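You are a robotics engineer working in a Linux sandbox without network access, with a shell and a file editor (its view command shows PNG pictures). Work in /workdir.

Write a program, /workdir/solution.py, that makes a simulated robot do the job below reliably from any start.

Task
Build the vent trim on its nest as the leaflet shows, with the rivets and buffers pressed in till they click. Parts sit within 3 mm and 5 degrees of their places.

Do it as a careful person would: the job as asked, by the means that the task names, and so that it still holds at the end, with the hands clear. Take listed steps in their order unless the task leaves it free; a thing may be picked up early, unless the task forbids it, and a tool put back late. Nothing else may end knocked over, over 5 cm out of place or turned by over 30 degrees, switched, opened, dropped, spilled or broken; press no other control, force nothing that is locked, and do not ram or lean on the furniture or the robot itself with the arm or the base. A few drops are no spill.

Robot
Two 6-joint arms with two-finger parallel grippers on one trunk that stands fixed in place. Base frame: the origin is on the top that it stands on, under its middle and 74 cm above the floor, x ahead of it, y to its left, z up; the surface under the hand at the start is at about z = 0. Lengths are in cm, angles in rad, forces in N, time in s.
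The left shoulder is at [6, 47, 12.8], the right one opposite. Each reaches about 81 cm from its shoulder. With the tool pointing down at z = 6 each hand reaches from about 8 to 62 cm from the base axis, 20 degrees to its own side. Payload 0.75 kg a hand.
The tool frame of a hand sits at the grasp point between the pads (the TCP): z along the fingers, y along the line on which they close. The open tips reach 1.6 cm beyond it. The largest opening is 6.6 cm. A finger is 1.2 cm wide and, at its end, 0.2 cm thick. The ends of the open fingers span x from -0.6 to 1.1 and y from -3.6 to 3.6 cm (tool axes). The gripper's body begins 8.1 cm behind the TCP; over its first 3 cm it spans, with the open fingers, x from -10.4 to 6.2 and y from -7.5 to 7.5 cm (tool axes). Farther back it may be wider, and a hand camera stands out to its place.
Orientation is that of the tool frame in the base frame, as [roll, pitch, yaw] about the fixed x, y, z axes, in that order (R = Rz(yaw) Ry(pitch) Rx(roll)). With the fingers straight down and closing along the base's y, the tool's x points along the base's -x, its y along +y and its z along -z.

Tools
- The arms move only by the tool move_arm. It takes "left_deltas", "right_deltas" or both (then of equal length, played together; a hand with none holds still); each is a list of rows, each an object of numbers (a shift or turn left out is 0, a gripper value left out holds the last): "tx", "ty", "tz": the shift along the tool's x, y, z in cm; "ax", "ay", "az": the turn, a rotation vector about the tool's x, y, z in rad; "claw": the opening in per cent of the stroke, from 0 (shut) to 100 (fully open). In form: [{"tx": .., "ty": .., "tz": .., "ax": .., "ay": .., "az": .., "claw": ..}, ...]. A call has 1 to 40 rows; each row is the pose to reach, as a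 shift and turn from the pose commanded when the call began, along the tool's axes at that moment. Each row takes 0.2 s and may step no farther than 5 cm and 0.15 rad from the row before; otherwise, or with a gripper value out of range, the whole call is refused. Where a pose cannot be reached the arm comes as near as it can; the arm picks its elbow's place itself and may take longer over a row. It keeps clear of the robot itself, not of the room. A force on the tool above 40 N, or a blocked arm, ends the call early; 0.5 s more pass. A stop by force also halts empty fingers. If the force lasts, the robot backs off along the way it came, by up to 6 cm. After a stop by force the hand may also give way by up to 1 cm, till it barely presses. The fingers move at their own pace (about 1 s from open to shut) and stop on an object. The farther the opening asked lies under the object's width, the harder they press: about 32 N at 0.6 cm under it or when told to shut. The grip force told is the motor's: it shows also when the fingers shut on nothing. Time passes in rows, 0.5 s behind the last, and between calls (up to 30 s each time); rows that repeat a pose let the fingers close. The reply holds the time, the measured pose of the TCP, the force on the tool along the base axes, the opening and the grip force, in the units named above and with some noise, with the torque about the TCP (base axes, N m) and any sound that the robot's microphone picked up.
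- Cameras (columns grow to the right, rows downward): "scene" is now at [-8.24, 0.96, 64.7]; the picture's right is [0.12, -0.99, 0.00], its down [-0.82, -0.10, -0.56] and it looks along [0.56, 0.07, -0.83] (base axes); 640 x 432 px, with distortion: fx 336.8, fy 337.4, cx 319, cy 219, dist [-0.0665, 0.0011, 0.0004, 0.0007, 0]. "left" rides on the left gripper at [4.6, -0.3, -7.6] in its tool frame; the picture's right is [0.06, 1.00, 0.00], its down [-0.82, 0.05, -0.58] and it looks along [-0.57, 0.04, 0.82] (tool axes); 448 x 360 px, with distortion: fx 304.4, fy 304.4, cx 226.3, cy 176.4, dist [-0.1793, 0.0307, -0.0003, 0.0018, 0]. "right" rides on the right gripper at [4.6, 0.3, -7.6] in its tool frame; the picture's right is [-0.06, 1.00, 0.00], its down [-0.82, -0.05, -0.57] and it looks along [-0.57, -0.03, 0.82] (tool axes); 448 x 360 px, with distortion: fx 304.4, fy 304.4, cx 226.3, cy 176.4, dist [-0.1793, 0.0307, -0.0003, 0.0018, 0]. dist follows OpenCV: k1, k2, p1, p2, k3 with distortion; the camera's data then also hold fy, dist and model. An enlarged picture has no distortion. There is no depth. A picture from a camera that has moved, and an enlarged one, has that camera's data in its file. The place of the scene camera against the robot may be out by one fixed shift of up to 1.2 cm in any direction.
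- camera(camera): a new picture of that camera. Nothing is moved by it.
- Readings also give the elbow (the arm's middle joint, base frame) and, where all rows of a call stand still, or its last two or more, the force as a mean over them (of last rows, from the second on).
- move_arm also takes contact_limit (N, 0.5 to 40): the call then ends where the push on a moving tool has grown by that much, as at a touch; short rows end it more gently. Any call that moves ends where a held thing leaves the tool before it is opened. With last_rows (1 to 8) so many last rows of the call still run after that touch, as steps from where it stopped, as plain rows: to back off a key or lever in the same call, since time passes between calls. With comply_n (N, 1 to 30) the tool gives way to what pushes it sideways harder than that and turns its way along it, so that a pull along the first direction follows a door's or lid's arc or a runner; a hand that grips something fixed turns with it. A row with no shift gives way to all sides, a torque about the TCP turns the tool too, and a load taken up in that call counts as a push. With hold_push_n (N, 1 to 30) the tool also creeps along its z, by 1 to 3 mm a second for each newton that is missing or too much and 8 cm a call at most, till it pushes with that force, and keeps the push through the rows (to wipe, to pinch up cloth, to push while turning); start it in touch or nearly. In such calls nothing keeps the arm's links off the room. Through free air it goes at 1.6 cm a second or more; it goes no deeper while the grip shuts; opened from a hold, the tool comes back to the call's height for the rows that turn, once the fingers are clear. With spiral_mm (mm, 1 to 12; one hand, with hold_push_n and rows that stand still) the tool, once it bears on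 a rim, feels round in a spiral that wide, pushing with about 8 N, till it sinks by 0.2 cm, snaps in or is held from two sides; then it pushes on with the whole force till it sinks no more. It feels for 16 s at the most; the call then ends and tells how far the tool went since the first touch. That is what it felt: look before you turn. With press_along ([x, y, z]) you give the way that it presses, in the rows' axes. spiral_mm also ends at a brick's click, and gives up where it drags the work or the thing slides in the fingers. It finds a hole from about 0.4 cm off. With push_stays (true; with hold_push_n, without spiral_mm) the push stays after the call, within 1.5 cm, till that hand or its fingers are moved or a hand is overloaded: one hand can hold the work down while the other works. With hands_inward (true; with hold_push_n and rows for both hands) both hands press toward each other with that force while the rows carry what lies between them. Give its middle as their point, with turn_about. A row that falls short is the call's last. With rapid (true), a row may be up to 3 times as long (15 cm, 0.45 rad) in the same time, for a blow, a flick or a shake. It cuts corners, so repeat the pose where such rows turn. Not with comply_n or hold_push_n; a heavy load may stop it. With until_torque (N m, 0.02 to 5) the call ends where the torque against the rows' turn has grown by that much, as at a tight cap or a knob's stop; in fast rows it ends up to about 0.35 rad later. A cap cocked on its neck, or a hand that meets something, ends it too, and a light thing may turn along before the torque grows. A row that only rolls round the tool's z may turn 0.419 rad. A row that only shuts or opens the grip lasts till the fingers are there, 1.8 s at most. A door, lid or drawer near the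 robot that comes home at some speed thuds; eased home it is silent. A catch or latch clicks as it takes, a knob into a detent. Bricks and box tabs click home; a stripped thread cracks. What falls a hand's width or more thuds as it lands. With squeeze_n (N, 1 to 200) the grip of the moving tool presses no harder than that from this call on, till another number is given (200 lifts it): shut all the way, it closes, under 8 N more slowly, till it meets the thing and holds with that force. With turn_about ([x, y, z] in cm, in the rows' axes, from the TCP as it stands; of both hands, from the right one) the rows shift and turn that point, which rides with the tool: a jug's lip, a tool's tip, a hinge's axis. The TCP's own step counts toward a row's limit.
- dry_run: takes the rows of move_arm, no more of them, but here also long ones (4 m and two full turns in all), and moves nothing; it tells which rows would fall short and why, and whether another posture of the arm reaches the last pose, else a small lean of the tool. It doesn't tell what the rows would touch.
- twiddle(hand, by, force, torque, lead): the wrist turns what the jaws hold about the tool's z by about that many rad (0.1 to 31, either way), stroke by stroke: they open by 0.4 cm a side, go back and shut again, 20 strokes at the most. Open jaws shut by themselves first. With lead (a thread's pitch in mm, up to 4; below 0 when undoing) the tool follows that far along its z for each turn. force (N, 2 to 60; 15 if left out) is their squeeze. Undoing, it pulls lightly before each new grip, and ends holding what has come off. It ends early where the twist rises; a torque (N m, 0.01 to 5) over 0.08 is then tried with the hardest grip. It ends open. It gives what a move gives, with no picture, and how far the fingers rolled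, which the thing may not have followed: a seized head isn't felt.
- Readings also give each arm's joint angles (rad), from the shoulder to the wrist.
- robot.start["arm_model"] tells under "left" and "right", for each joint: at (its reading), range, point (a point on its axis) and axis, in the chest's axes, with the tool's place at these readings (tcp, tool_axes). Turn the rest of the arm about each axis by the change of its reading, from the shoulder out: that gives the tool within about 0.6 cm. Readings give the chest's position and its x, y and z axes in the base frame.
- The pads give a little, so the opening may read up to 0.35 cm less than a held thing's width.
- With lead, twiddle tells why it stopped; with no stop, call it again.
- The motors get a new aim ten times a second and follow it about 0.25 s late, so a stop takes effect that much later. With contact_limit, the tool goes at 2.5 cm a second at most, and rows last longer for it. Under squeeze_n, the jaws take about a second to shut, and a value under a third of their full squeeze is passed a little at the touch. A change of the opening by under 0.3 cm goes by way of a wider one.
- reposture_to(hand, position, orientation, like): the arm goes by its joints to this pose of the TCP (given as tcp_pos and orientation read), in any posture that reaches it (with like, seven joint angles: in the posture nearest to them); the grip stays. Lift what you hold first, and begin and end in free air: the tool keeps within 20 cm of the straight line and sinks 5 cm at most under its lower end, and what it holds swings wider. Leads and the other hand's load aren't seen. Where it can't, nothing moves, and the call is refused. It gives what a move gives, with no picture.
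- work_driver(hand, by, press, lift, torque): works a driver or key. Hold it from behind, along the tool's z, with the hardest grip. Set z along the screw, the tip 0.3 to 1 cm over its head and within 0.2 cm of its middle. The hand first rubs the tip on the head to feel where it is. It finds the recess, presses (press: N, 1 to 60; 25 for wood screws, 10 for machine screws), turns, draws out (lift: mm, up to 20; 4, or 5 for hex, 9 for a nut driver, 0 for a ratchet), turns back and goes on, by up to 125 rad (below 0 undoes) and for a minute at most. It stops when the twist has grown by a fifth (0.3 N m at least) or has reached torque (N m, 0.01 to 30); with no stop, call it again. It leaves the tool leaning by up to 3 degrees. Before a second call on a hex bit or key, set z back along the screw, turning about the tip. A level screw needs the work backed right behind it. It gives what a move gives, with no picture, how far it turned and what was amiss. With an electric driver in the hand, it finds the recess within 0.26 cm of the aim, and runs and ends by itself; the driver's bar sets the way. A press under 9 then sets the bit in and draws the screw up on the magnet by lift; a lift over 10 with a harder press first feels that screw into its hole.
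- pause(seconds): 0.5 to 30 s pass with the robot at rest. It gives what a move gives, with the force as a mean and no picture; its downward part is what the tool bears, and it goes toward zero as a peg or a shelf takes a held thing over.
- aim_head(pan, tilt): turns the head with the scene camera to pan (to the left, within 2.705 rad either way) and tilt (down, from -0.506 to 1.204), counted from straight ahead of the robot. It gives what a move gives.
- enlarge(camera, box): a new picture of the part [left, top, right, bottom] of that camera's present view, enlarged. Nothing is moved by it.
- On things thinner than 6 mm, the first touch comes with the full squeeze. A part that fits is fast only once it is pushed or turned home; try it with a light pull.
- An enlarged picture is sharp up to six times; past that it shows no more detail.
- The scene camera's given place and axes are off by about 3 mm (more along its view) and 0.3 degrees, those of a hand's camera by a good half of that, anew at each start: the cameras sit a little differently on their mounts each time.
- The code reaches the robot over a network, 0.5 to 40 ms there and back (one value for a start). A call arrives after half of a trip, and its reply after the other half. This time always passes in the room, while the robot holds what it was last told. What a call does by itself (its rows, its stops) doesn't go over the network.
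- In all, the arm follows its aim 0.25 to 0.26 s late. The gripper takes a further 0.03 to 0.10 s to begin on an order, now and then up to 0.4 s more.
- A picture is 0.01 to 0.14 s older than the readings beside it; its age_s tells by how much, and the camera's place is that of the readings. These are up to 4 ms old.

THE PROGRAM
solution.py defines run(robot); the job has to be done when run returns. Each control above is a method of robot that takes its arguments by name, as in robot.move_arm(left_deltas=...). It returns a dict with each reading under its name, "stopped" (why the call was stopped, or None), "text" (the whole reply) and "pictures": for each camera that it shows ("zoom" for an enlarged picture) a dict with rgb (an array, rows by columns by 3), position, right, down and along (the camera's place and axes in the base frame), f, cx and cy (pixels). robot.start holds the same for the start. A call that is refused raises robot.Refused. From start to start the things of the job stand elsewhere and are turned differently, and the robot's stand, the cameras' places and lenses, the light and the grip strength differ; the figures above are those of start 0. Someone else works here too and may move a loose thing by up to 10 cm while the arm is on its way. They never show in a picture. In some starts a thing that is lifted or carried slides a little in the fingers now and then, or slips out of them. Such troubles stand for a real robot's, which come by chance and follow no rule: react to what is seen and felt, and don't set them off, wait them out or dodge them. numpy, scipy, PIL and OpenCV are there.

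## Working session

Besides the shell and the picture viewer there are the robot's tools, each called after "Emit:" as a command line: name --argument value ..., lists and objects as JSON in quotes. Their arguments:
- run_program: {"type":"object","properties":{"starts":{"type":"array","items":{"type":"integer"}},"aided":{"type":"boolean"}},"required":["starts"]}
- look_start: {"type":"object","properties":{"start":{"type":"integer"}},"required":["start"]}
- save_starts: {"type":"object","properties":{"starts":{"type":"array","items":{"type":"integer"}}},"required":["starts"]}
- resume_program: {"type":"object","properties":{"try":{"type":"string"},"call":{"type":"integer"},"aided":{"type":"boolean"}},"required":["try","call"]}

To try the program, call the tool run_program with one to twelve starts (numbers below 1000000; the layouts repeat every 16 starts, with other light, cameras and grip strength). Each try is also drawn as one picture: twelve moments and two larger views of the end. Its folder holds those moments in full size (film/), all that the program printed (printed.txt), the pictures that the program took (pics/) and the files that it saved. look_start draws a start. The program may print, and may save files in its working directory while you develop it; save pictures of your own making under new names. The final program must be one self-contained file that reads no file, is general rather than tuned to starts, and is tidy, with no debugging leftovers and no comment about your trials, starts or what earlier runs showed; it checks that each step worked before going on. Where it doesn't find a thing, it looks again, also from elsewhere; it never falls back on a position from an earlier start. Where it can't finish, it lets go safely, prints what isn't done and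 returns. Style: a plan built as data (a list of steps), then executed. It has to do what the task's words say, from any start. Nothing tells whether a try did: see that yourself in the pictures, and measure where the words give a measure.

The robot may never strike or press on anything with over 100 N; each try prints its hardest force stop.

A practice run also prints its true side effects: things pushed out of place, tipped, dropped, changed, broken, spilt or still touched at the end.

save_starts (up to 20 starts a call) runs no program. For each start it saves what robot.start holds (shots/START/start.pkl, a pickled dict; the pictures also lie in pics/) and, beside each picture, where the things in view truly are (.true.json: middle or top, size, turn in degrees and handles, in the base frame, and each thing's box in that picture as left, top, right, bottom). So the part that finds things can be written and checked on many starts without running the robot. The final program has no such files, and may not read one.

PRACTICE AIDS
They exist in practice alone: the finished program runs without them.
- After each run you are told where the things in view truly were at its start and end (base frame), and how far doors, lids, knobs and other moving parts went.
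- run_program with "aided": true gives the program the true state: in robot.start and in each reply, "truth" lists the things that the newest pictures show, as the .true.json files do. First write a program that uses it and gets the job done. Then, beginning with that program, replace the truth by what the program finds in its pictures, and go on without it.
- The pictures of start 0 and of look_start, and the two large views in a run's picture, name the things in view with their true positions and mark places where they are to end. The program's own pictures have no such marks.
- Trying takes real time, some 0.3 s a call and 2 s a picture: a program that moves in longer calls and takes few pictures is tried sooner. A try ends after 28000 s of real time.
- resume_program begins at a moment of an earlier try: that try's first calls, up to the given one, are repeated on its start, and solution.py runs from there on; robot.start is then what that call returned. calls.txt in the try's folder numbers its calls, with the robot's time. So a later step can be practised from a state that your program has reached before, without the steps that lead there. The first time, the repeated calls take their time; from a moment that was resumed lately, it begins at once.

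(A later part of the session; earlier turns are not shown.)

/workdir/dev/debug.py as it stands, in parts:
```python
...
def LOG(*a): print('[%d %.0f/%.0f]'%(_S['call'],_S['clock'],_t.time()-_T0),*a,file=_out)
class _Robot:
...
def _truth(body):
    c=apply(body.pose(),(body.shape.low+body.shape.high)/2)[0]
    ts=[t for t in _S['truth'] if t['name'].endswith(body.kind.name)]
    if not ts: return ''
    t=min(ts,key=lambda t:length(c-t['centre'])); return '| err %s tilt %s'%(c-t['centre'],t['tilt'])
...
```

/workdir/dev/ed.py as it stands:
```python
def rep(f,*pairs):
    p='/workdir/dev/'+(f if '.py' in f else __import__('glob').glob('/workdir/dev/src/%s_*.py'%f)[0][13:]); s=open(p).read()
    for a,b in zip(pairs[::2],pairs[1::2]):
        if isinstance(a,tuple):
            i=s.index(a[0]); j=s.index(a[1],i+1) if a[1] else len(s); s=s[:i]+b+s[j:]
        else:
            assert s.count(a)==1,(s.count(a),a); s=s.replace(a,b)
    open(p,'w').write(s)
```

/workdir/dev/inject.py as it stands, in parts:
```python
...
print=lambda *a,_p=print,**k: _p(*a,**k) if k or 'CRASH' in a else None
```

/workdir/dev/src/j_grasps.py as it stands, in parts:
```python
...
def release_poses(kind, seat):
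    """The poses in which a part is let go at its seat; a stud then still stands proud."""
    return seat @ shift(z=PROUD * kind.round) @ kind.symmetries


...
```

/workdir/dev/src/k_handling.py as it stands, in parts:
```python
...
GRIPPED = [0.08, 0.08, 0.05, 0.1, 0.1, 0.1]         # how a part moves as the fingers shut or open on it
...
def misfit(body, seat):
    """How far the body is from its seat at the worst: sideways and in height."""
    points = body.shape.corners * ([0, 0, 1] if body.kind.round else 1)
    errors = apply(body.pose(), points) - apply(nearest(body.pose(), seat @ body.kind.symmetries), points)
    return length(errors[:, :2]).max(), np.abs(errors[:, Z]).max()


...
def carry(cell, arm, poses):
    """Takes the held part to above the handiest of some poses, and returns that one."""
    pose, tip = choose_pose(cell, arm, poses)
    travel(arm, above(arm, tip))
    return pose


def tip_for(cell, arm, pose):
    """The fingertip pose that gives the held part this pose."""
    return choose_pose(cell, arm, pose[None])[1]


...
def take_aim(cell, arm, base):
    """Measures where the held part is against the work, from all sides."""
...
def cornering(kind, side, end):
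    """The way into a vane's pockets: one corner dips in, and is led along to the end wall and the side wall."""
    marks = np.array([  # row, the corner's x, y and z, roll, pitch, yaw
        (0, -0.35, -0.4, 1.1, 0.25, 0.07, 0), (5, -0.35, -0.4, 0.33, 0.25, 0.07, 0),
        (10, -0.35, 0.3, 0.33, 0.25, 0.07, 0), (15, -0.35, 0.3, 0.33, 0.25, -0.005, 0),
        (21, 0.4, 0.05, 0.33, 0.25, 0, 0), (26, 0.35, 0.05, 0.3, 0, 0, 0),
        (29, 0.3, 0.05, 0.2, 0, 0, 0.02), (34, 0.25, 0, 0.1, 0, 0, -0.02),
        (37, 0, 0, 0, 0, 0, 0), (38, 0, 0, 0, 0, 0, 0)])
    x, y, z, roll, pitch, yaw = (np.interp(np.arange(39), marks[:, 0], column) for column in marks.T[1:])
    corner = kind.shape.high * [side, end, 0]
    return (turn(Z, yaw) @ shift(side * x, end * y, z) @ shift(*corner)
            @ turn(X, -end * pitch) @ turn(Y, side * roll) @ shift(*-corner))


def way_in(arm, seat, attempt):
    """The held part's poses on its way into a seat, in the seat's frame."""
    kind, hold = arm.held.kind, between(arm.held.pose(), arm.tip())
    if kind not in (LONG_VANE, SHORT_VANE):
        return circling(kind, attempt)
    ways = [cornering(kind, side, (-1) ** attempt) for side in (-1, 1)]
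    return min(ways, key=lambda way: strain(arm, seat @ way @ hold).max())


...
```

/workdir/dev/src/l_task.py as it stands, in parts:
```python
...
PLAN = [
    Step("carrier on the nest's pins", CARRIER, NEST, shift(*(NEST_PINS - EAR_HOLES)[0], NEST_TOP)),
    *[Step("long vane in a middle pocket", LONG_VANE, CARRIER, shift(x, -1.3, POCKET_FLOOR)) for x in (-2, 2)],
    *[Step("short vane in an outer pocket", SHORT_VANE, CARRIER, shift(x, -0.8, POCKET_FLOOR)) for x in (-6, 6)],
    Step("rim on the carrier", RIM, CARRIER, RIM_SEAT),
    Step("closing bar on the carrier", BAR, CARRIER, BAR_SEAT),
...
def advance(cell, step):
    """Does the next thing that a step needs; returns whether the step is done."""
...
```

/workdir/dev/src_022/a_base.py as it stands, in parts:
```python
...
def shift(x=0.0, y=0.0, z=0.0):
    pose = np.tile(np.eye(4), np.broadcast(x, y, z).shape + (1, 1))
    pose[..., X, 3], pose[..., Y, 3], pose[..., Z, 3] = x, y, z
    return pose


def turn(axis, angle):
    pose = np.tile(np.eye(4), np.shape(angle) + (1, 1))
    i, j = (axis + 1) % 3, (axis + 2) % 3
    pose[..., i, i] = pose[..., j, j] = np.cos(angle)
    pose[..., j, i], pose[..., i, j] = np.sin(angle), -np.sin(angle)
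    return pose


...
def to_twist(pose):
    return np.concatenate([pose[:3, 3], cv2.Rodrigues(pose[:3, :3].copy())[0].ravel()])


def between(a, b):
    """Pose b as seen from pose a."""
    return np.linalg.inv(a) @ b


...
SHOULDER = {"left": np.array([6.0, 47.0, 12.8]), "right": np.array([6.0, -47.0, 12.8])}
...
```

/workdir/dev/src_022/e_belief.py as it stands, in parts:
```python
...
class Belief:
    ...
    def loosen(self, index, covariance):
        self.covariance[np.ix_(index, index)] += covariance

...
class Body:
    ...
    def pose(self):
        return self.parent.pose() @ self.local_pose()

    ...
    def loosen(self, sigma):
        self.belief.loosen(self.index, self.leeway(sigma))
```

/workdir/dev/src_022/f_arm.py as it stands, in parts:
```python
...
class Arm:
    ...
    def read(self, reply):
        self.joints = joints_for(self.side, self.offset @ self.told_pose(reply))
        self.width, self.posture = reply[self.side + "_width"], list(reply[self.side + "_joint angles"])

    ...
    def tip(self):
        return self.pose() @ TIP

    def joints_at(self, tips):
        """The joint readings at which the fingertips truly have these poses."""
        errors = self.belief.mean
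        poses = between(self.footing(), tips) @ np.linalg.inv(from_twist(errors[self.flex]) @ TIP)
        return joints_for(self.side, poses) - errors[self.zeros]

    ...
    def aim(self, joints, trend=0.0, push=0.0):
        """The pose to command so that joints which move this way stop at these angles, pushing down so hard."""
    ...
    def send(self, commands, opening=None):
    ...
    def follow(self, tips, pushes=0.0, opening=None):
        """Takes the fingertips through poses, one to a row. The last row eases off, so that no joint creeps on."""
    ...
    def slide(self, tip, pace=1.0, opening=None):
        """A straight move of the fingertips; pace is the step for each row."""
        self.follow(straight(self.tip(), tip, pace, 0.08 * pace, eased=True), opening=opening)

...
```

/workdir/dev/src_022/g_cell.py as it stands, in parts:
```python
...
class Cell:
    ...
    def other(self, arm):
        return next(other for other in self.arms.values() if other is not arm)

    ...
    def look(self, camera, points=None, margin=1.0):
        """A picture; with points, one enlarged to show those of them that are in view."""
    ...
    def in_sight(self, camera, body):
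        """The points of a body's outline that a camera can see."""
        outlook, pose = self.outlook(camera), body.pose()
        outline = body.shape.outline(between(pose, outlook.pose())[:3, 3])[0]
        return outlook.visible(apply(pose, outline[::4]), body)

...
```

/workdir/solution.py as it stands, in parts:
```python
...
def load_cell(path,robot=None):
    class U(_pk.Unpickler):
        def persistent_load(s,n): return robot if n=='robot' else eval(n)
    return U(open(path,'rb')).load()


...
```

View /tmp/a.png

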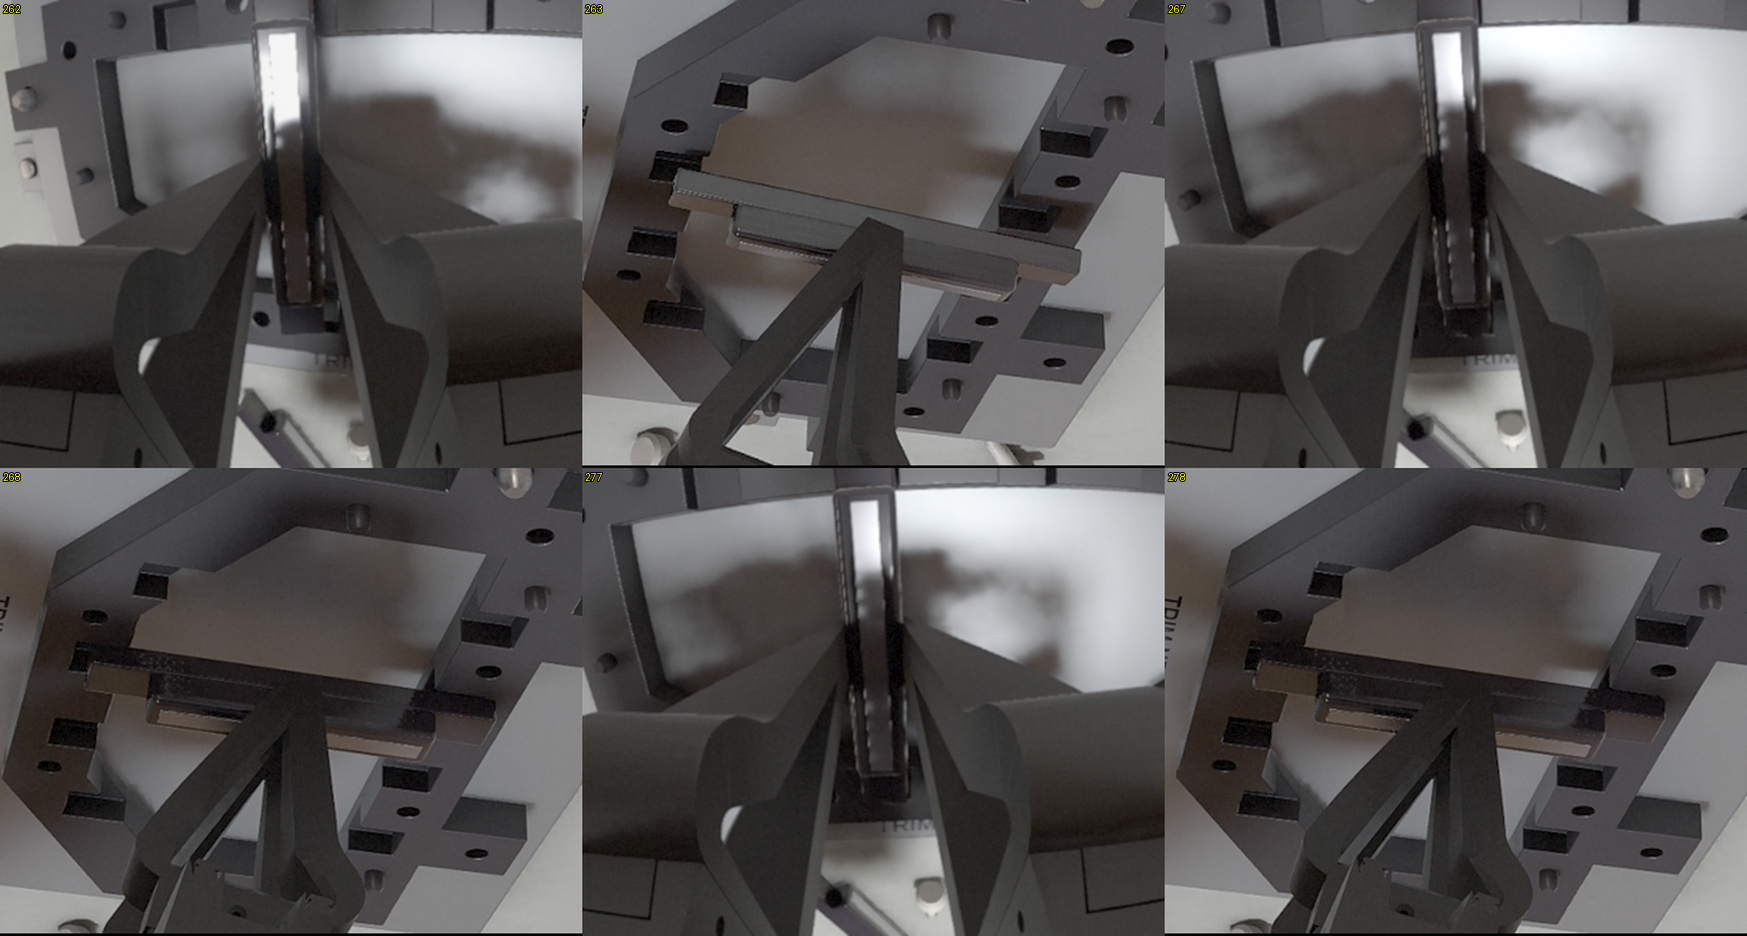

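```bash
cd /workdir/dev; cat > vs.py <<'E'
import glob,re,sys,numpy as np
np.set_printoptions(precision=2,suppress=True)
num=lambda s:np.array([float(x) for x in re.findall(r'-?\d+\.?\d*',s)])
tot=bad=0
for f in sorted(glob.glob('/workdir/runs/%s*/out.txt'%sys.argv[1])):
    L=open(f).read().split('\n'); prev=None
    for i,l in enumerate(L):
        m=re.search(r'move (.) (\d+) to \[(.*?)\] lean (\S+) miss \[(.*?)\]',l)
        if not m: continue
        to,miss=num(m[3]),num(m[5])
        nxt=[x for x in L[i:i+45] if 'misfit' in x][:1]
        if m[2] in('39','40','41','42','43','44','45') and 1.7<to[2]<2.6 and nxt and 'vane' in nxt[0] and prev is not None:
            mf=num(nxt[0].split('vane')[1]); ok=mf[1]<.385 and mf[0]<.35; tot+=1; bad+=not ok
            if not ok or len(sys.argv)>2: print(f.split('/')[3],l.split()[0],m[1],to,'start',prev[0]-to,'smiss',prev[1],'miss',miss,mf)
        prev=(to,miss)
print(tot,bad)
E
python3 vs.py 02; python3 vs.py 01 | tail -30
```

```text
021_start69 [287 l [36.64  6.84  2.18] start [-0.35 -0.22  1.59] smiss [ 0.19 -0.05  0.07] miss [ 0.22 -0.11  0.65] [0.3  0.75]
021_start71 [314 l [36.09  4.63  2.08] start [-0.35 -0.23  1.61] smiss [-0.08 -0.05  0.09] miss [0.23 0.04 0.5 ] [0.25 0.76]
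021_start71 [326 l [36.08  4.61  2.06] start [ 0.35 -0.25  1.63] smiss [-0.03  0.06 -0.03] miss [ 0.25 -0.08  0.61] [0.3  0.71]
021_start71 [338 l [36.04  4.6   2.06] start [-0.36 -0.24  1.61] smiss [ 0.07 -0.    0.01] miss [ 0.27 -0.    0.48] [0.29 0.7 ]
021_start75 [259 l [35.65  6.94  2.07] start [-0.35 -0.25  1.61] smiss [0.05 0.05 0.06] miss [ 0.2  -0.04  0.5 ] [0.3  0.71]
021_start78 [363 r [31.5   2.08  2.15] start [-0.34  0.21  1.62] smiss [0.08 0.1  0.08] miss [ 0.16 -0.    0.4 ] [0.23 0.76]
022_start81 [511 r [36.56  7.53  2.28] start [-0.34  0.19  1.59] smiss [-0.06 -0.11 -0.17] miss [0.17 0.03 0.41] [0.26 0.69]
022_start81 [521 r [36.57  7.52  2.25] start [0.35 0.2  1.61] smiss [ 0.01 -0.   -0.23] miss [0.14 0.09 0.74] [0.24 0.7 ]
022_start81 [531 r [36.57  7.52  2.27] start [-0.34  0.2   1.6 ] smiss [ 0.03  0.06 -0.2 ] miss [0.17 0.03 0.72] [0.21 0.7 ]
022_start81 [541 r [36.57  7.51  2.28] start [0.34 0.2  1.6 ] smiss [ 0.01 -0.07 -0.09] miss [0.13 0.05 0.66] [0.22 0.71]
022_start83 [189 r [36.51  3.29  2.13] start [-0.35  0.23  1.64] smiss [ 0.01  0.1  -0.25] miss [0.17 0.03 0.75] [0.16 0.71]
022_start83 [199 r [36.52  3.28  2.14] start [0.35 0.24 1.64] smiss [ 0.05  0.14 -0.07] miss [0.16 0.14 0.72] [0.17 0.71]
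022_start83 [209 r [36.53  3.3   2.15] start [-0.34  0.23  1.63] smiss [ 0.01 -0.04 -0.1 ] miss [0.19 0.08 0.65] [0.18 0.71]
022_start83 [329 l [37.03  7.31  2.22] start [-0.33 -0.22  1.59] smiss [ 0.   -0.09  0.17] miss [ 0.35 -0.05  0.67] [0.38 0.77]
022_start89 [360 l [36.61  1.96  2.28] start [ 0.33 -0.19  1.59] smiss [ 0.05 -0.26  0.1 ] miss [ 0.22 -0.18  0.74] [0.31 0.74]
022_start89 [371 l [36.62  1.95  2.3 ] start [-0.34 -0.17  1.6 ] smiss [ 0.12 -0.05 -0.02] miss [ 0.2  -0.06  0.63] [0.23 0.73]
022_start89 [382 l [36.6   1.96  2.3 ] start [ 0.33 -0.19  1.59] smiss [ 0.15 -0.13  0.13] miss [ 0.14 -0.14  0.72] [0.24 0.77]
022_start90 [193 r [35.89  3.26  2.16] start [-0.34  0.22  1.64] smiss [ 0.06 -0.04 -0.04] miss [0.3  0.02 0.7 ] [0.28 0.73]
022_start90 [203 r [35.89  3.25  2.16] start [0.35 0.23 1.63] smiss [ 0.17 -0.   -0.29] miss [0.26 0.11 0.73] [0.25 0.72]
022_start90 [213 r [35.89  3.25  2.18] start [-0.34  0.22  1.64] smiss [-0.01 -0.01  0.01] miss [ 0.26 -0.01  0.69] [0.23 0.72]
022_start90 [254 r [35.95 -0.73  2.11] start [-0.34  0.23  1.64] smiss [ 0.04 -0.02 -0.04] miss [0.34 0.07 0.7 ] [0.45 0.86]
022_start90 [296 r [36.4   7.26  2.29] start [-0.33  0.19  1.59] smiss [ 0.06  0.04 -0.  ] miss [0.32 0.11 0.74] [0.29 0.71]
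023_start100 [256 r [36.92  6.18  2.21] start [-0.34  0.21  1.59] smiss [-0.06  0.09  0.01] miss [0.15 0.11 0.66] [0.25 0.71]
023_start94 [277 r [30.59  2.14  2.39] start [-0.33  0.15  1.59] smiss [0.1  0.15 0.02] miss [0.23 0.1  0.73] [0.26 0.77]
023_start96 [265 r [35.45  2.97  2.17] start [0.35 0.23 1.63] smiss [ 0.1   0.04 -0.14] miss [0.32 0.09 0.73] [0.38 0.72]
023_start96 [275 r [35.45  2.97  2.18] start [-0.33  0.22  1.63] smiss [ 0.06  0.06 -0.07] miss [0.23 0.11 0.68] [0.28 0.71]
023_start96 [286 r [35.45  2.99  2.19] start [0.35 0.21 1.63] smiss [ 0.07  0.04 -0.01] miss [0.24 0.06 0.66] [0.31 0.72]
023_start96 [296 r [35.47  2.99  2.17] start [-0.34  0.22  1.62] smiss [0.15 0.01 0.11] miss [ 0.21 -0.    0.69] [0.24 0.72]
023_start96 [307 r [35.46  2.99  2.17] start [0.35 0.22 1.63] smiss [ 0.01 -0.02  0.04] miss [0.21 0.12 0.72] [0.3  0.72]
023_start96 [350 l [35.34  3.01  2.08] start [ 0.4  -0.24  1.63] smiss [ 0.08 -0.02  0.19] miss [0.26 0.12 0.74] [0.3  0.74]
023_start96 [362 l [35.35  2.99  2.09] start [-0.36 -0.23  1.64] smiss [0.02 0.   0.08] miss [ 0.24 -0.03  0.54] [0.2  0.71]
023_start96 [429 l [35.41 -0.96  2.06] start [ 0.36 -0.24  1.66] smiss [0.06 0.02 0.16] miss [ 0.22 -0.01  0.7 ] [0.26 0.72]
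023_start96 [440 l [35.43 -0.96  2.08] start [-0.35 -0.24  1.62] smiss [-0.07 -0.02  0.05] miss [0.19 0.   0.55] [0.25 0.69]
023_start96 [484 l [35.82  7.03  2.2 ] start [-0.34 -0.21  1.59] smiss [ 0.14 -0.01  0.01] miss [ 0.25 -0.08  0.73] [0.28 0.74]
023_start96 [495 l [35.83  7.04  2.22] start [ 0.35 -0.2   1.57] smiss [ 0.   -0.07  0.13] miss [0.02 0.05 0.71] [0.13 0.72]
023_start98 [223 r [31.14  3.72  2.26] start [0.33 0.19 1.63] smiss [-0.07  0.05 -0.13] miss [0.3  0.07 0.71] [0.34 0.74]
120 36
019_start49 [193 r [35.43  3.44  2.17] start [-0.34  0.23  1.63] smiss [ 0.08 -0.03 -0.07] miss [0.18 0.1  0.67] [0.22 0.72]
17 1
```

```bash
cd /workdir/dev; cat snap.py build.py; ls; sed -n 262,268p ../runs/023_start96/calls.txt | cut -c1-200; ls ../runs/022_start90/snap | head -8; ls ../runs/022_start83/snap | head -8
```

```text
import pickle as _pk
def save_cell(cell,path):
    names={id(v):n for n,v in globals().items() if isinstance(v,(Kind,Frame)) and n.isupper() or n in('Cell','Arm','Body','Belief','Picture')}
    names.update({id(v.shape):n+'.shape' for n,v in globals().items() if isinstance(v,Kind) and n.isupper()}); names[id(cell.robot)]='robot'
    class P(_pk.Pickler):
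        def persistent_id(s,o): return names.get(id(o))
    with open(path,'wb') as f: P(f).dump(cell)
def load_cell(path,robot=None):
    class U(_pk.Unpickler):
        def persistent_load(s,n): return robot if n=='robot' else eval(n)
    return U(open(path,'rb')).load()
import glob,sys
def source(extra=()):
    return '\n\n'.join(open(f).read() for f in sorted(glob.glob('/workdir/dev/src/*.py'))+list(extra))
if __name__=='__main__':
    s=source(sys.argv[1:]); compile(s,'solution.py','exec'); open('/workdir/solution.py','w').write(s); print(s.count('\n'),'lines')
build.py
cal1.pkl
cal1.py
cal2.py
cal3.py
cal4.py
cal5.py
debug.py
ed.py
fr.py
fr2.py
inject.py
lib.py
mo.py
mock.py
mock.txt
mont.py
mosaic.py
offscan.py
p1.py
p2.py
p3.py
p4.py
p5.py
p6.py
p7.py
probe_lib.py
shapefit.py
show.py
snap.py
src
src_021
src_022
st2.py
studs.py
t.py
t1.py
t10.py
t11.py
t12.py
t13.py
t14.py
t2.py
t3.py
t4.py
t5.py
t6.py
t7.py
t8.py
t9.py
v0.py
vs.py
262 478.9 s camera
263 479.2 s enlarge
264 489.0 s move_arm
265 489.7 s move_arm
266 489.7 s camera
267 489.9 s camera
268 490.1 s enlarge
1017.pkl
1041.pkl
1073.pkl
125.pkl
132.pkl
169.pkl
231.pkl
275.pkl
1004.pkl
1039.pkl
1052.pkl
1066.pkl
1090.pkl
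1114.pkl
1146.pkl
1158.pkl
```

```bash
cd /workdir/dev; ls ../runs/023_start96/snap | sort -n | head -12 | tr '\n' ' '; echo; ls ../runs/022_start83/snap | sort -n | head -6 | tr '\n' ' '; echo; ls ../runs/022_start90/snap | sort -n | head -6 | tr '\n' ' '
cat > exp.py <<'E'
_SNAP=open('/workdir/dev/exp_snap.txt').read().strip()
def chunked(arm,tips,pushes,cuts,hold,seat):
    commands,last,trend=[],arm.joints,np.zeros(6)
    for joints,push in zip(arm.joints_at(tips),pushes):
        trend,last=np.clip(trend+(joints-last)/1e-3,-1,1),joints
        commands.append(arm.aim(joints,trend,push))
    for a,b in zip([0]+cuts,cuts):
        arm.send(commands[a:b]+[commands[b-1]])
        P=between(seat,arm.tip()@np.linalg.inv(hold)); W=between(seat,tips[b-1]@np.linalg.inv(hold))
        LOG('ROW',b-1,'miss',arm.tip()[:3,3]-tips[b-1][:3,3],'want',to_twist(W),'is',to_twist(P),'dq',((arm.joints-arm.joints_at(tips[b-1]))*1e3).round())
        arm.cell.look(arm.cell.other(arm).side,arm.cell.in_sight(arm.cell.other(arm).side,arm.held)); LOG('   ',_truth(arm.held))
def seat_part(cell,arm,base,seat):
    body,kind=arm.held,arm.held.kind
    seat=between(base.pose(),carry(cell,arm,release_poses(kind,base.pose()@seat)))
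    take_aim(cell,arm,base); LOG('FR',arm.friction*1e3,arm.sag*1e3)
    for attempt in range(3):
        way=seat@way_in(arm,base.pose()@seat,attempt)
        arm.slide(tip_for(cell,arm,base.pose()@way[0])); take_aim(cell,arm,base)
        hold=between(base.pose()@seat,tip_for(cell,arm,base.pose()@seat))
        chunked(arm,base.pose()@way@hold,np.r_[np.zeros(len(way)-2),2.,2.],[6,11,16,22,27,35,39],hold,base.pose()@seat)
        body.loosen(GRIPPED); take_aim(cell,arm,base); misfit(body,base.pose()@seat)
        arm.slide(shift(z=kind.depth+.3)@arm.tip(),.5)
    raise SystemExit
def run(robot):
    try:
        cell=load_cell(_SNAP,_Robot(robot)); advance(cell,PLAN[len(cell.fitted)-1])
    except SystemExit: pass
    except BaseException: print(_tb.format_exc()[-900:])
E
```

```text
126.pkl 161.pkl 178.pkl 197.pkl 231.pkl 235.pkl 322.pkl 384.pkl 406.pkl 459.pkl 514.pkl 548.pkl 
129.pkl 165.pkl 227.pkl 259.pkl 274.pkl 298.pkl 
125.pkl 132.pkl 169.pkl 231.pkl 275.pkl 314.pkl 
```

```bash
cd /workdir/dev; ls exp.py; echo /workdir/runs/022_start90/snap/169.pkl > exp_snap.txt; python3 build.py snap.py debug.py exp.py
```

```text
exp.py
2269 lines
```

Emit:
resume_program --try "022_start90" --call 169 --aided true

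```text
start 90: the program ran to its end; ended at 412 s after 87 calls; force stops 0; side effects: vt vane2 is still touched; picture: runs/024_start90/film.png
truly, at the start (base frame, cm): trim carrier middle [18.7, 31.1, 0.9], turned -5.0 degrees; red rim middle [45.1, 36.1, 0.6], turned -81.0 degrees; closing bar middle [13.8, 6.3, 0.6], turned -45.0 degrees; short vane middle [33.6, -37.2, 0.8], turned 175.0 degrees; long vane middle [50.5, -45.4, 0.8], turned 124.0 degrees; long vane middle [30.9, -24.3, 0.8], turned -115.0 degrees; short vane middle [26.1, -44.6, 0.8], turned 63.0 degrees; push rivet middle [60.0, -23.8, 0.5], turned -107.0 degrees; push rivet middle [28.8, -33.1, 0.5], turned -127.0 degrees; push rivet middle [43.8, -16.0, 0.5], turned 115.0 degrees; push rivet middle [50.3, -6.3, 0.5], turned -144.0 degrees; push rivet middle [18.8, -15.0, 0.5], turned -37.0 degrees; push rivet middle [29.7, -18.4, 0.5], turned 114.0 degrees; rubber buffer middle [51.6, 0.7, 0.7], turned -93.0 degrees; rubber buffer middle [60.6, -27.5, 1.2], turned 142.0 degrees; rivet holder middle [42.0, -29.0, 0.8], turned -90.0 degrees
truly, at the end (base frame, cm): trim carrier middle [37.2, 1.0, 2.1], turned -90.0 degrees; red rim middle [45.1, 36.1, 0.6], turned -81.0 degrees; closing bar middle [13.8, 6.3, 0.6], turned -45.0 degrees; long vane middle [50.5, -45.4, 0.8], turned 124.0 degrees; long vane middle [36.1, 2.9, 4.1], turned 90.0 degrees; short vane middle [26.1, -44.6, 0.8], turned 63.0 degrees; push rivet middle [60.0, -23.8, 0.5], turned -107.0 degrees; push rivet middle [28.8, -33.1, 0.5], turned -127.0 degrees; push rivet middle [43.8, -16.0, 0.5], turned 115.0 degrees; push rivet middle [50.3, -6.3, 0.5], turned -144.0 degrees; push rivet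 middle [18.8, -15.0, 0.5], turned -37.0 degrees; push rivet middle [29.7, -18.4, 0.5], turned 114.0 degrees; rubber buffer middle [51.6, 0.7, 0.7], turned -93.0 degrees; rubber buffer middle [60.6, -27.5, 1.2], turned 142.0 degrees; leaflet middle [65.4, 4.8, 13.3], turned -92.0 degrees; rivet holder middle [42.0, -29.0, 0.8], turned -90.0 degrees
```

```bash
cd /workdir/runs/024_start90; grep -E "ROW|FR|misfit|^\[[0-9 /]*\] +\|" out.txt | cut -c1-200
```

```text
[21 345/136] FR [5.63 3.26 7.44 2.29 1.86 5.87] [ 0.14  0.26 -0.48  0.36  0.    0.13]
[26 353/144] ROW 5 miss [0.03 0.16 0.14] want [-0.33 -0.37  0.87 -0.07  0.25 -0.01] is [-0.49 -0.35  1.02 -0.07  0.26 -0.  ] dq [ 0. -1. -2.  2. -4. -5.]
[27 353/145]     | err [0.05 0.37 0.06] tilt 15
[28 355/146] ROW 10 miss [-0.23  0.09  0.17] want [-0.33  0.33  0.87 -0.07  0.25 -0.01] is [-0.42  0.1   1.04 -0.07  0.25 -0.  ] dq [ 3. -3. -1.  4.  5. -4.]
[29 355/147]     | err [0.09 0.3  0.08] tilt 15
[30 357/149] ROW 15 miss [-0.22  0.01  0.19] want [-0.33  0.3   0.48  0.    0.25  0.  ] is [-0.34  0.07  0.67  0.    0.26  0.01] dq [  2. -10.  12.   5.  -8.  -4.]
[31 357/149]     | err [0.01 0.32 0.01] tilt 14
[32 359/151] ROW 21 miss [-0.09  0.36  0.29] want [ 0.42  0.05  0.5  -0.    0.25 -0.  ] is [ 0.05 -0.04  0.79  0.    0.26  0.01] dq [  3.  -3.  -1.   5. -10.  -4.]
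[33 359/152]     | err [0.   0.32 0.03] tilt 15
[34 360/154] ROW 26 miss [0.15 0.06 0.47] want [0.35 0.05 0.3  0.   0.   0.  ] is [ 0.28  0.2   0.77  0.01  0.01 -0.  ] dq [ -1. -13.  10.  -3. -12.   4.]
[35 360/154]     | err [0.04 0.27 0.03] tilt 1
[36 363/157] ROW 34 miss [0.22 0.06 0.61] want [ 0.25 -0.    0.1   0.    0.   -0.02] is [ 0.19  0.22  0.71  0.01  0.01 -0.02] dq [ -1. -11.   3.  -7.  -5.   3.]
[37 363/157]     | err [0.06 0.27 0.07] tilt 0
[38 364/159] ROW 38 miss [0.26 0.08 0.71] want [0. 0. 0. 0. 0. 0.] is [-0.08  0.27  0.71  0.01  0.01 -0.  ] dq [ -1. -10.  -3.  -6.  -0.   3.]
[39 364/160]     | err [0.   0.34 0.07] tilt 0
[42 364/163]   misfit long vane 0.27 0.72
[48 375/175] ROW 5 miss [0.02 0.06 0.14] want [-0.33  0.37  0.87  0.07  0.25  0.01] is [-0.39  0.4   1.01  0.07  0.25  0.01] dq [-0. -2. -1.  2. -1. -2.]
[49 375/175]     | err [0.09 0.27 0.05] tilt 15
[50 377/177] ROW 10 miss [ 0.29 -0.19  0.16] want [-0.33 -0.33  0.87  0.07  0.25  0.01] is [-0.14 -0.03  1.03  0.07  0.25  0.  ] dq [-6. -2. -1.  1.  4. -3.]
[51 377/178]     | err [0.05 0.32 0.07] tilt 15
[52 379/180] ROW 15 miss [ 0.27 -0.2   0.09] want [-0.33 -0.3   0.48 -0.    0.25 -0.  ] is [-0.13 -0.03  0.57 -0.    0.25 -0.  ] dq [-5. -2.  1. -3.  1. -1.]
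[53 379/180]     | err [0.11 0.31 0.1 ] tilt 14
[54 381/182] ROW 21 miss [0.04 0.23 0.41] want [ 0.42 -0.05  0.5  -0.    0.25 -0.  ] is [ 0.19 -0.01  0.91  0.    0.26  0.01] dq [-0. -4. -6.  6.  0. -9.]
[55 381/183]     | err [0.12 0.28 0.05] tilt 15
[56 383/185] ROW 26 miss [0.24 0.06 0.44] want [ 0.35 -0.05  0.3   0.    0.    0.  ] is [ 0.29  0.19  0.74  0.    0.01 -0.  ] dq [-3. -6. -2.  0. -2.  0.]
[57 383/186]     | err [0.02 0.26 0.  ] tilt 1
[58 385/188] ROW 34 miss [0.21 0.05 0.65] want [ 0.25 -0.    0.1  -0.    0.   -0.02] is [ 0.2   0.21  0.75  0.01  0.   -0.02] dq [-1. -7. -7. -4.  5. -6.]
[59 385/188]     | err [0.04 0.36 0.01] tilt 0
[60 387/190] ROW 38 miss [0.28 0.08 0.71] want [ 0.  0. -0.  0.  0.  0.] is [-0.08  0.28  0.71  0.01  0.01 -0.  ] dq [ -2.  -6. -12.  -6.   8.  -0.]
[61 387/191]     | err [0.01 0.34 0.07] tilt 1
[64 387/194]   misfit long vane 0.27 0.73
[70 396/205] ROW 5 miss [0.06 0.02 0.14] want [-0.33 -0.37  0.87 -0.07  0.25 -0.01] is [-0.35 -0.31  1.01 -0.07  0.26 -0.01] dq [-0. -4.  4. -1. -6.  3.]
[71 396/205]     | err [0.07 0.32 0.05] tilt 15
[72 398/208] ROW 10 miss [-0.17  0.07  0.19] want [-0.33  0.33  0.87 -0.07  0.25 -0.01] is [-0.4   0.15  1.06 -0.07  0.25 -0.01] dq [ 2. -3. -2.  3.  5.  1.]
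[73 398/208]     | err [0.13 0.28 0.1 ] tilt 15
[74 400/211] ROW 15 miss [-0.16  0.09  0.21] want [-0.33  0.3   0.48  0.    0.25  0.  ] is [-0.42  0.14  0.69  0.01  0.25 -0.  ] dq [ 4. -3. -2. -1.  5.  5.]
[75 400/212]     | err [0.07 0.3  0.12] tilt 15
[76 402/215] ROW 21 miss [-0.04  0.35  0.28] want [0.42 0.05 0.5  0.   0.25 0.  ] is [0.07 0.01 0.79 0.   0.26 0.  ] dq [ 3. -1. -6.  2. -4.  1.]
[77 402/215]     | err [0.04 0.3  0.02] tilt 15
[78 404/217] ROW 26 miss [0.2  0.07 0.47] want [0.35 0.05 0.3  0.   0.   0.  ] is [ 0.28  0.25  0.77  0.    0.01 -0.  ] dq [-4. -9.  2.  4. -6. -1.]
[79 404/218]     | err [0.08 0.28 0.03] tilt 1
[80 406/220] ROW 34 miss [0.29 0.03 0.69] want [ 0.25 -0.    0.1  -0.   -0.   -0.02] is [ 0.22  0.29  0.8   0.01  0.01 -0.02] dq [ -3. -10.  -3.  -4.   1.  -5.]
[81 406/221]     | err [0.11 0.34 0.06] tilt 1
[82 408/222] ROW 38 miss [0.33 0.02 0.71] want [0. 0. 0. 0. 0. 0.] is [-0.03  0.34  0.72  0.01  0.01 -0.01] dq [ -3.  -5. -13.  -6.  10.   2.]
[83 408/223]     | err [0.06 0.29 0.08] tilt 1
[86 408/227]   misfit long vane 0.30 0.72
```

```bash
cd /workdir/dev; cat > exp.py <<'E'
_SNAP=open('/workdir/dev/exp_snap.txt').read().strip()
def corner2(kind,side,end,d):
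    marks=np.array([(0,-.35,-.4,1.1,.25,.07,0),(6,-.35,-.4,.33-d/2,.25,.07,0),(11,-.35,.3,.33-d/2,.25,.07,0),(16,-.35,.3,.33-d/2,.25,-.005,0),
        (23,.35,.1,.33-d,.25,0,0),(29,.3,.05,.33-d,0,0,0),(32,.25,.05,.3-d,0,0,.02),(35,.2,0,.3-d,0,0,-.02),(37,0,0,0,0,0,0)])
    x,y,z,roll,pitch,yaw=(np.interp(np.arange(38),marks[:,0],c) for c in marks.T[1:])
    corner=kind.shape.high*[side,end,0]
    return turn(Z,yaw)@shift(side*x,end*y,z)@shift(*corner)@turn(X,-end*pitch)@turn(Y,side*roll)@shift(*-corner)
def seat_part(cell,arm,base,seat):
    body,kind=arm.held,arm.held.kind; rng=np.random.default_rng(1)
    seat=between(base.pose(),carry(cell,arm,release_poses(kind,base.pose()@seat)))
    take_aim(cell,arm,base)
    for rep in range(3):
      for d in (.35,):
        for side in (-1,1):
          for end in (1,-1):
            off=rng.choice([-.12,.12],2)*(rep>0)
            way=seat@shift(*off)@corner2(kind,side,end,d)
            arm.slide(tip_for(cell,arm,base.pose()@way[0]))
            hold=between(base.pose()@seat,tip_for(cell,arm,base.pose()@seat))
            arm.follow(base.pose()@way@hold,np.r_[np.zeros(len(way)-2),2.,2.])
            body.loosen(GRIPPED); take_aim(cell,arm,base); S=base.pose()@seat
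            LOG('RES',d,'lat',(side*S[:2,0]).round(),'len',(end*S[:2,1]).round(),off,np.array(misfit(body,S)),'hold',to_twist(hold)[:3])
            arm.slide(shift(z=kind.depth+.5)@arm.tip(),.5)
    raise SystemExit
def run(robot):
    try:
        cell=load_cell(_SNAP,_Robot(robot)); advance(cell,PLAN[len(cell.fitted)-1])
    except SystemExit: pass
    except BaseException: print(_tb.format_exc()[-900:])
E
python3 build.py snap.py debug.py exp.py
```

```text
2270 lines
```

Emit:
resume_program --try "022_start90" --call 169 --aided true

```text
start 90: the program ran to its end; ended at 344 s after 20 calls; force stops 0; side effects: vt vane2 is still touched; picture: runs/025_start90/film.png
truly, at the start (base frame, cm): trim carrier middle [18.7, 31.1, 0.9], turned -5.0 degrees; red rim middle [45.1, 36.1, 0.6], turned -81.0 degrees; closing bar middle [13.8, 6.3, 0.6], turned -45.0 degrees; short vane middle [33.6, -37.2, 0.8], turned 175.0 degrees; long vane middle [50.5, -45.4, 0.8], turned 124.0 degrees; long vane middle [30.9, -24.3, 0.8], turned -115.0 degrees; short vane middle [26.1, -44.6, 0.8], turned 63.0 degrees; push rivet middle [60.0, -23.8, 0.5], turned -107.0 degrees; push rivet middle [28.8, -33.1, 0.5], turned -127.0 degrees; push rivet middle [43.8, -16.0, 0.5], turned 115.0 degrees; push rivet middle [50.3, -6.3, 0.5], turned -144.0 degrees; push rivet middle [18.8, -15.0, 0.5], turned -37.0 degrees; push rivet middle [29.7, -18.4, 0.5], turned 114.0 degrees; rubber buffer middle [51.6, 0.7, 0.7], turned -93.0 degrees; rubber buffer middle [60.6, -27.5, 1.2], turned 142.0 degrees; rivet holder middle [42.0, -29.0, 0.8], turned -90.0 degrees
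truly, at the end (base frame, cm): trim carrier middle [37.2, 1.0, 2.1], turned -90.0 degrees; red rim middle [45.1, 36.1, 0.6], turned -81.0 degrees; closing bar middle [13.8, 6.3, 0.6], turned -45.0 degrees; short vane middle [33.6, -37.2, 0.8], turned 175.0 degrees; long vane middle [50.5, -45.4, 0.8], turned 124.0 degrees; long vane middle [35.9, 2.9, 6.1], turned 90.0 degrees; short vane middle [26.1, -44.6, 0.8], turned 63.0 degrees; push rivet middle [60.0, -23.8, 0.5], turned -107.0 degrees; push rivet middle [28.8, -33.1, 0.5], turned -127.0 degrees; push rivet middle [43.8, -16.0, 0.5], turned 115.0 degrees; push rivet middle [18.8, -15.0, 0.5], turned -37.0 degrees; push rivet middle [29.7, -18.4, 0.5], turned 114.0 degrees; rubber buffer middle [60.6, -27.5, 1.2], turned 142.0 degrees; leaflet middle [65.4, 4.8, 13.3], turned -92.0 degrees; rivet holder middle [42.0, -29.0, 0.8], turned -90.0 degrees
 File "solution.py", line 2234, in _
    LOG('=====',step.what); _os.makedirs('snap',exist_ok=True); save_cell(cell,'snap/%d.pkl'%_S['call']); return old(cell,step)
                                                                                                                 ~~~^^^^^^^^^^^
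  File "solution.py", line 2041, in advance
    seat_part(cell, move.arm, base, step.seat)
    ~~~~~~~~~^^^^^^^^^^^^^^^^^^^^^^^^^^^^^^^^^
  File "solution.py", line 2259, in seat_part
    arm.slide(tip_for(cell,arm,base.pose()@way[0]))
              ~~~~~~~^^^^^^^^^^^^^^^^^^^^^^^^^^^^^
  File "solution.py", line 1858, in tip_for
    return choose_pose(cell, arm, pose[None])[1]
           ~~~~~~~~~~~^^^^^^^^^^^^^^^^^^^^^^^
  File "solution.py", line 1845, in choose_pose
    raise Trouble(f"the {arm.held.kind.name} sits badly in the fingers")
<run_path>.Trouble: the long vane sits badly in the fingers
```

```bash
cd /workdir/runs/025_start90; grep -E "RES|TROUBLE" out.txt | cut -c1-200
```

```text
[20 343/26] TROUBLE the long vane sits badly in the fingers
```

```bash
cd /workdir/dev; python3 - <<'E'
from ed import rep
rep('exp.py',"for rep in range(3):\n      for d in (.35,):\n        for side in (-1,1):","for rep in range(4):\n      for d in (.3,.5):\n        for side in (1,):")
E
python3 build.py snap.py debug.py exp.py
```

```text
2270 lines
```

Emit:
resume_program --try "022_start90" --call 169 --aided true

```text
start 90: the program ran to its end; ended at 583 s after 115 calls; force stops 0; side effects: vt vane2 is still touched; picture: runs/026_start90/film.png
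truly, at the start (base frame, cm): trim carrier middle [18.7, 31.1, 0.9], turned -5.0 degrees; red rim middle [45.1, 36.1, 0.6], turned -81.0 degrees; closing bar middle [13.8, 6.3, 0.6], turned -45.0 degrees; short vane middle [33.6, -37.2, 0.8], turned 175.0 degrees; long vane middle [50.5, -45.4, 0.8], turned 124.0 degrees; long vane middle [30.9, -24.3, 0.8], turned -115.0 degrees; short vane middle [26.1, -44.6, 0.8], turned 63.0 degrees; push rivet middle [60.0, -23.8, 0.5], turned -107.0 degrees; push rivet middle [28.8, -33.1, 0.5], turned -127.0 degrees; push rivet middle [43.8, -16.0, 0.5], turned 115.0 degrees; push rivet middle [50.3, -6.3, 0.5], turned -144.0 degrees; push rivet middle [18.8, -15.0, 0.5], turned -37.0 degrees; push rivet middle [29.7, -18.4, 0.5], turned 114.0 degrees; rubber buffer middle [51.6, 0.7, 0.7], turned -93.0 degrees; rubber buffer middle [60.6, -27.5, 1.2], turned 142.0 degrees; rivet holder middle [42.0, -29.0, 0.8], turned -90.0 degrees
truly, at the end (base frame, cm): trim carrier middle [37.2, 1.0, 2.1], turned -90.0 degrees; red rim middle [45.1, 36.1, 0.6], turned -81.0 degrees; closing bar middle [13.8, 6.3, 0.6], turned -45.0 degrees; short vane middle [33.6, -37.2, 0.8], turned 175.0 degrees; long vane middle [50.5, -45.4, 0.8], turned 124.0 degrees; long vane middle [35.8, 3.2, 3.8], turned 90.0 degrees; short vane middle [26.1, -44.6, 0.8], turned 63.0 degrees; push rivet middle [60.0, -23.8, 0.5], turned -107.0 degrees; push rivet middle [28.8, -33.1, 0.5], turned -127.0 degrees; push rivet middle [43.8, -16.0, 0.5], turned 115.0 degrees; push rivet middle [18.8, -15.0, 0.5], turned -37.0 degrees; push rivet middle [29.7, -18.4, 0.5], turned 114.0 degrees; rubber buffer middle [60.6, -27.5, 1.2], turned 142.0 degrees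; leaflet middle [65.4, 4.8, 13.3], turned -92.0 degrees; rivet holder middle [42.0, -29.0, 0.8], turned -90.0 degrees
```

```bash
cd /workdir/runs/026_start90; grep -E "RES|TROUBLE" out.txt | cut -c1-200
```

```text
[24 354/42] RES 0.3 lat [ 0. -1.] len [1. 0.] [-0.  0.] [0.05 0.06] hold [0.01 0.03 0.5 ]
[30 369/62] RES 0.3 lat [ 0. -1.] len [-1. -0.] [0. 0.] [0.08 0.14] hold [-0.01  0.05  0.48]
[36 384/80] RES 0.5 lat [ 0. -1.] len [1. 0.] [-0. -0.] [0.05 0.15] hold [-0.01  0.05  0.48]
[42 399/100] RES 0.5 lat [ 0. -1.] len [-1. -0.] [0. 0.] [0.06 0.2 ] hold [-0.02  0.05  0.47]
[48 414/117] RES 0.3 lat [ 0. -1.] len [1. 0.] [-0.12 -0.12] [0.07 0.08] hold [-0.01  0.04  0.49]
[54 428/134] RES 0.3 lat [ 0. -1.] len [-1. -0.] [ 0.12 -0.12] [0.29 0.82] hold [-0.02  0.04  0.48]
[60 443/155] RES 0.5 lat [ 0. -1.] len [1. 0.] [-0.12  0.12] [0.1  0.15] hold [-0.01  0.09  0.45]
[66 458/175] RES 0.5 lat [ 0. -1.] len [-1. -0.] [-0.12 -0.12] [0.06 0.27] hold [-0.02  0.05  0.45]
[72 474/194] RES 0.3 lat [ 0. -1.] len [1. 0.] [0.12 0.12] [0.08 0.11] hold [-0.02  0.04  0.46]
[78 489/216] RES 0.3 lat [ 0. -1.] len [-1. -0.] [-0.12 -0.12] [0.08 0.09] hold [-0.01  0.05  0.46]
[84 504/236] RES 0.5 lat [ 0. -1.] len [1. 0.] [0.12 0.12] [0.04 0.09] hold [-0.02  0.06  0.47]
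[90 519/254] RES 0.5 lat [ 0. -1.] len [-1. -0.] [0.12 0.12] [0.06 0.19] hold [-0.01  0.05  0.46]
[96 533/272] RES 0.3 lat [ 0. -1.] len [1. 0.] [ 0.12 -0.12] [0.1  0.12] hold [-0.01  0.05  0.46]
[102 549/289] RES 0.3 lat [ 0. -1.] len [-1. -0.] [-0.12  0.12] [0.12 0.07] hold [-0.    0.05  0.46]
[108 564/311] RES 0.5 lat [ 0. -1.] len [1. 0.] [-0.12 -0.12] [0.05 0.08] hold [-0.02  0.04  0.48]
[114 579/332] RES 0.5 lat [ 0. -1.] len [-1. -0.] [-0.12 -0.12] [0.06 0.21] hold [-0.01  0.03  0.48]
```

```bash
cd /workdir/dev; python3 - <<'E'
from ed import rep
rep('k',('    marks = np.array([  # row','    corner = kind.shape.high'),'''    marks = np.array([  # row, the corner's x, y and z, roll, pitch, yaw
        (0, -0.35, -0.4, 1.1, 0.25, 0.07, 0), (6, -0.35, -0.4, 0.13, 0.25, 0.07, 0),
        (11, -0.35, 0.3, 0.13, 0.25, 0.07, 0), (16, -0.35, 0.3, 0.13, 0.25, -0.005, 0),
        (23, 0.35, 0.1, -0.07, 0.25, 0, 0), (29, 0.3, 0.05, -0.07, 0, 0, 0),
        (32, 0.25, 0.05, -0.1, 0, 0, 0.02), (35, 0.2, 0, -0.1, 0, 0, -0.02), (37, 0, 0, 0, 0, 0, 0)])
    x, y, z, roll, pitch, yaw = (np.interp(np.arange(38), marks[:, 0], column) for column in marks.T[1:])
''',
'''    ways = [cornering(kind, side, (-1) ** attempt) for side in (-1, 1)]''',
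'''    far_end = 1 if (seat[:3, 3] - SHOULDER[arm.side]) @ seat[:3, Y] > 0 else -1
    ways = [cornering(kind, side, far_end * (-1) ** attempt) for side in (-1, 1)]''')
E
cd /workdir/runs; for r in 023_start94 023_start111; do echo $r; grep -E "patch|== (overview|scan|comb|inspect)|MAKE_OUT|TROUBLE" $r/out.txt | awk -F'[][ ]+' '$2>=300' | cut -c1-90 | head -48; done
```

```text
023_start94
[369 572/935] TROUBLE the closing bar is not where it should be
[370 575/937] == inspect
[374 579/944]   MAKE_OUT closing bar [13.25 -1.58  0.  ] 4.0 found
[674 989/1455] == overview
[679 995/1460] == scan
[689 995/1468]   patch [ 51.63 -12.8 ] w 37.0 []
[690 995/1471]   patch [ 39.71 -52.24] w 11.7 []
[691 995/1473]   patch [50.58  8.87] w 11.6 []
[692 995/1475]   patch [44.63 -7.98] w 11.2 []
[693 995/1477]   patch [11.88 14.58] w 9.6 []
[694 995/1480]   patch [23.16 40.31] w 9.1 []
[695 995/1483]   patch [ 0.33 37.29] w 9.0 []
[696 995/1485]   patch [64.05 13.69] w 5.9 []
[697 995/1487]   patch [  0.91 -37.  ] w 5.2 []
[698 995/1489]   patch [44.67 32.64] w 5.0 []
[699 995/1491]   patch [44.47 56.55] w 4.7 []
[700 995/1493]   patch [ 50.1  -24.77] w 4.6 []
[701 995/1495]   patch [  0.58 -22.39] w 4.2 []
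[702 995/1498]   patch [43.38 41.79] w 4.2 []
[703 995/1500]   patch [34.07 51.3 ] w 4.1 []
[704 995/1502]   patch [ 40.22 -22.28] w 4.1 []
[705 995/1504]   patch [ 55.73 -59.82] w 4.0 []
[706 995/1506]   patch [66.31 41.61] w 3.8 []
[707 995/1508]   patch [56.43 24.66] w 3.7 []
[708 995/1510]   patch [53.97 51.8 ] w 3.3 []
[709 995/1512]   patch [ 56.49 -33.04] w 3.3 []
[710 995/1514]   patch [55.72 21.65] w 3.2 []
[711 995/1516]   patch [70.57 37.81] w 3.1 []
[712 995/1518]   patch [34.78 53.66] w 3.0 []
[713 995/1519]   patch [ 43.84 -55.1 ] w 3.0 []
[714 995/1523]   patch [ 58.64 -40.24] w 2.9 ['buffer']
[715 995/1527]   patch [-3.36 34.51] w 2.5 []
[716 995/1529]   patch [  2.24 -29.68] w 2.5 []
[717 995/1531]   patch [50.72 51.34] w 2.4 []
[718 995/1533]   patch [  2.08 -35.02] w 2.3 []
[718 995/1533] == inspect
[722 1030/1549]   MAKE_OUT buffer [ 60.15 -43.06   0.  ] 2.0 NOTHING
[722 1030/1549] == scan
[732 1030/1568]   patch [22.45 -3.8 ] w 20.1 []
[732 1030/1568] == comb
[736 1052/1574] == scan
[741 1052/1578]   patch [4.46 1.98] w 11.8 []
[742 1052/1579]   patch [50.86 -0.84] w 6.9 []
[743 1052/1581]   patch [ 10.28 -36.46] w 6.6 []
[744 1052/1582]   patch [25.38 10.85] w 5.0 []
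[745 1052/1583]   patch [  2.21 -36.01] w 3.5 []
[746 1052/1585]   patch [34.05 10.87] w 3.4 []
[747 1052/1586]   patch [17.99  3.51] w 2.3 []
023_start111
[577 798/1218] TROUBLE stopped in row 9 (right hand): the held thing left the tool; the co
[578 798/1218] == inspect
[582 802/1227]   MAKE_OUT rivet [ 28.24 -36.12   0.  ] 4.0 NOTHING
[582 802/1227] == inspect
[586 809/1242]   MAKE_OUT rivet [ 28.24 -36.12   0.  ] 9.0 NOTHING
[586 809/1242] == overview
[591 822/1249] == scan
[601 822/1257]   patch [54.88 -7.73] w 121.1 []
[602 822/1260]   patch [ 22.44 -48.65] w 18.2 ['rivet']
[603 822/1263]   patch [  3.24 -67.8 ] w 16.3 []
[604 822/1265]   patch [64.73 15.47] w 14.9 []
[605 822/1268]   patch [28.55 35.16] w 11.6 []
[606 822/1271]   patch [23.03 44.86] w 11.6 []
[607 822/1275]   patch [ 1.02 36.98] w 11.1 []
[608 822/1277]   patch [16.97  9.5 ] w 11.1 []
[609 822/1279]   patch [60.53 16.25] w 9.4 []
[610 822/1281]   patch [61.76 19.31] w 8.2 []
[611 822/1283]   patch [ 48.98 -60.37] w 7.3 []
[612 822/1285]   patch [40.12 47.92] w 6.9 []
[613 822/1286]   patch [ -3.05 -64.96] w 6.8 []
[614 822/1289]   patch [25.82 -1.52] w 6.0 []
[615 822/1293]   patch [ 50.92 -47.45] w 5.2 []
[616 822/1298]   patch [ 11.22 -30.93] w 5.1 []
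[617 822/1303]   patch [ 49.31 -13.23] w 5.0 []
[618 822/1306]   patch [71.96 36.17] w 4.6 []
[619 822/1309]   patch [ 47.83 -40.58] w 4.3 []
[620 822/1311]   patch [ 60.2  -65.36] w 4.3 []
[621 822/1313]   patch [26.96 46.43] w 4.3 []
[622 822/1315]   patch [ 5.55 -4.79] w 4.3 []
[623 822/1317]   patch [  5.74 -27.37] w 4.2 []
[624 822/1320]   patch [ 12.45 -37.23] w 3.6 []
[625 822/1322]   patch [59.44 46.58] w 3.6 []
[626 822/1324]   patch [53.55 49.  ] w 3.3 []
[627 822/1325]   patch [  6.6  -70.52] w 2.9 []
[628 822/1327]   patch [50.03 51.67] w 2.8 []
[629 822/1328]   patch [51.02 17.23] w 2.8 []
[630 822/1329]   patch [56.69 45.91] w 2.7 []
[630 822/1329] == inspect
[634 861/1335]   MAKE_OUT rivet [ 22.81 -48.54   0.  ] 2.0 found
[634 861/1335] == scan
[644 861/1343]   patch [27.67 -9.  ] w 18.7 []
[645 861/1346]   patch [27.57 -2.25] w 4.8 []
[692 920/1416] == overview
[697 926/1421] == scan
[707 926/1430]   patch [54.86 -7.96] w 120.9 []
[708 926/1432]   patch [61.94 15.8 ] w 22.9 []
[709 926/1434]   patch [  3.31 -67.85] w 16.3 []
[710 926/1436]   patch [ 1.07 36.95] w 11.6 []
```

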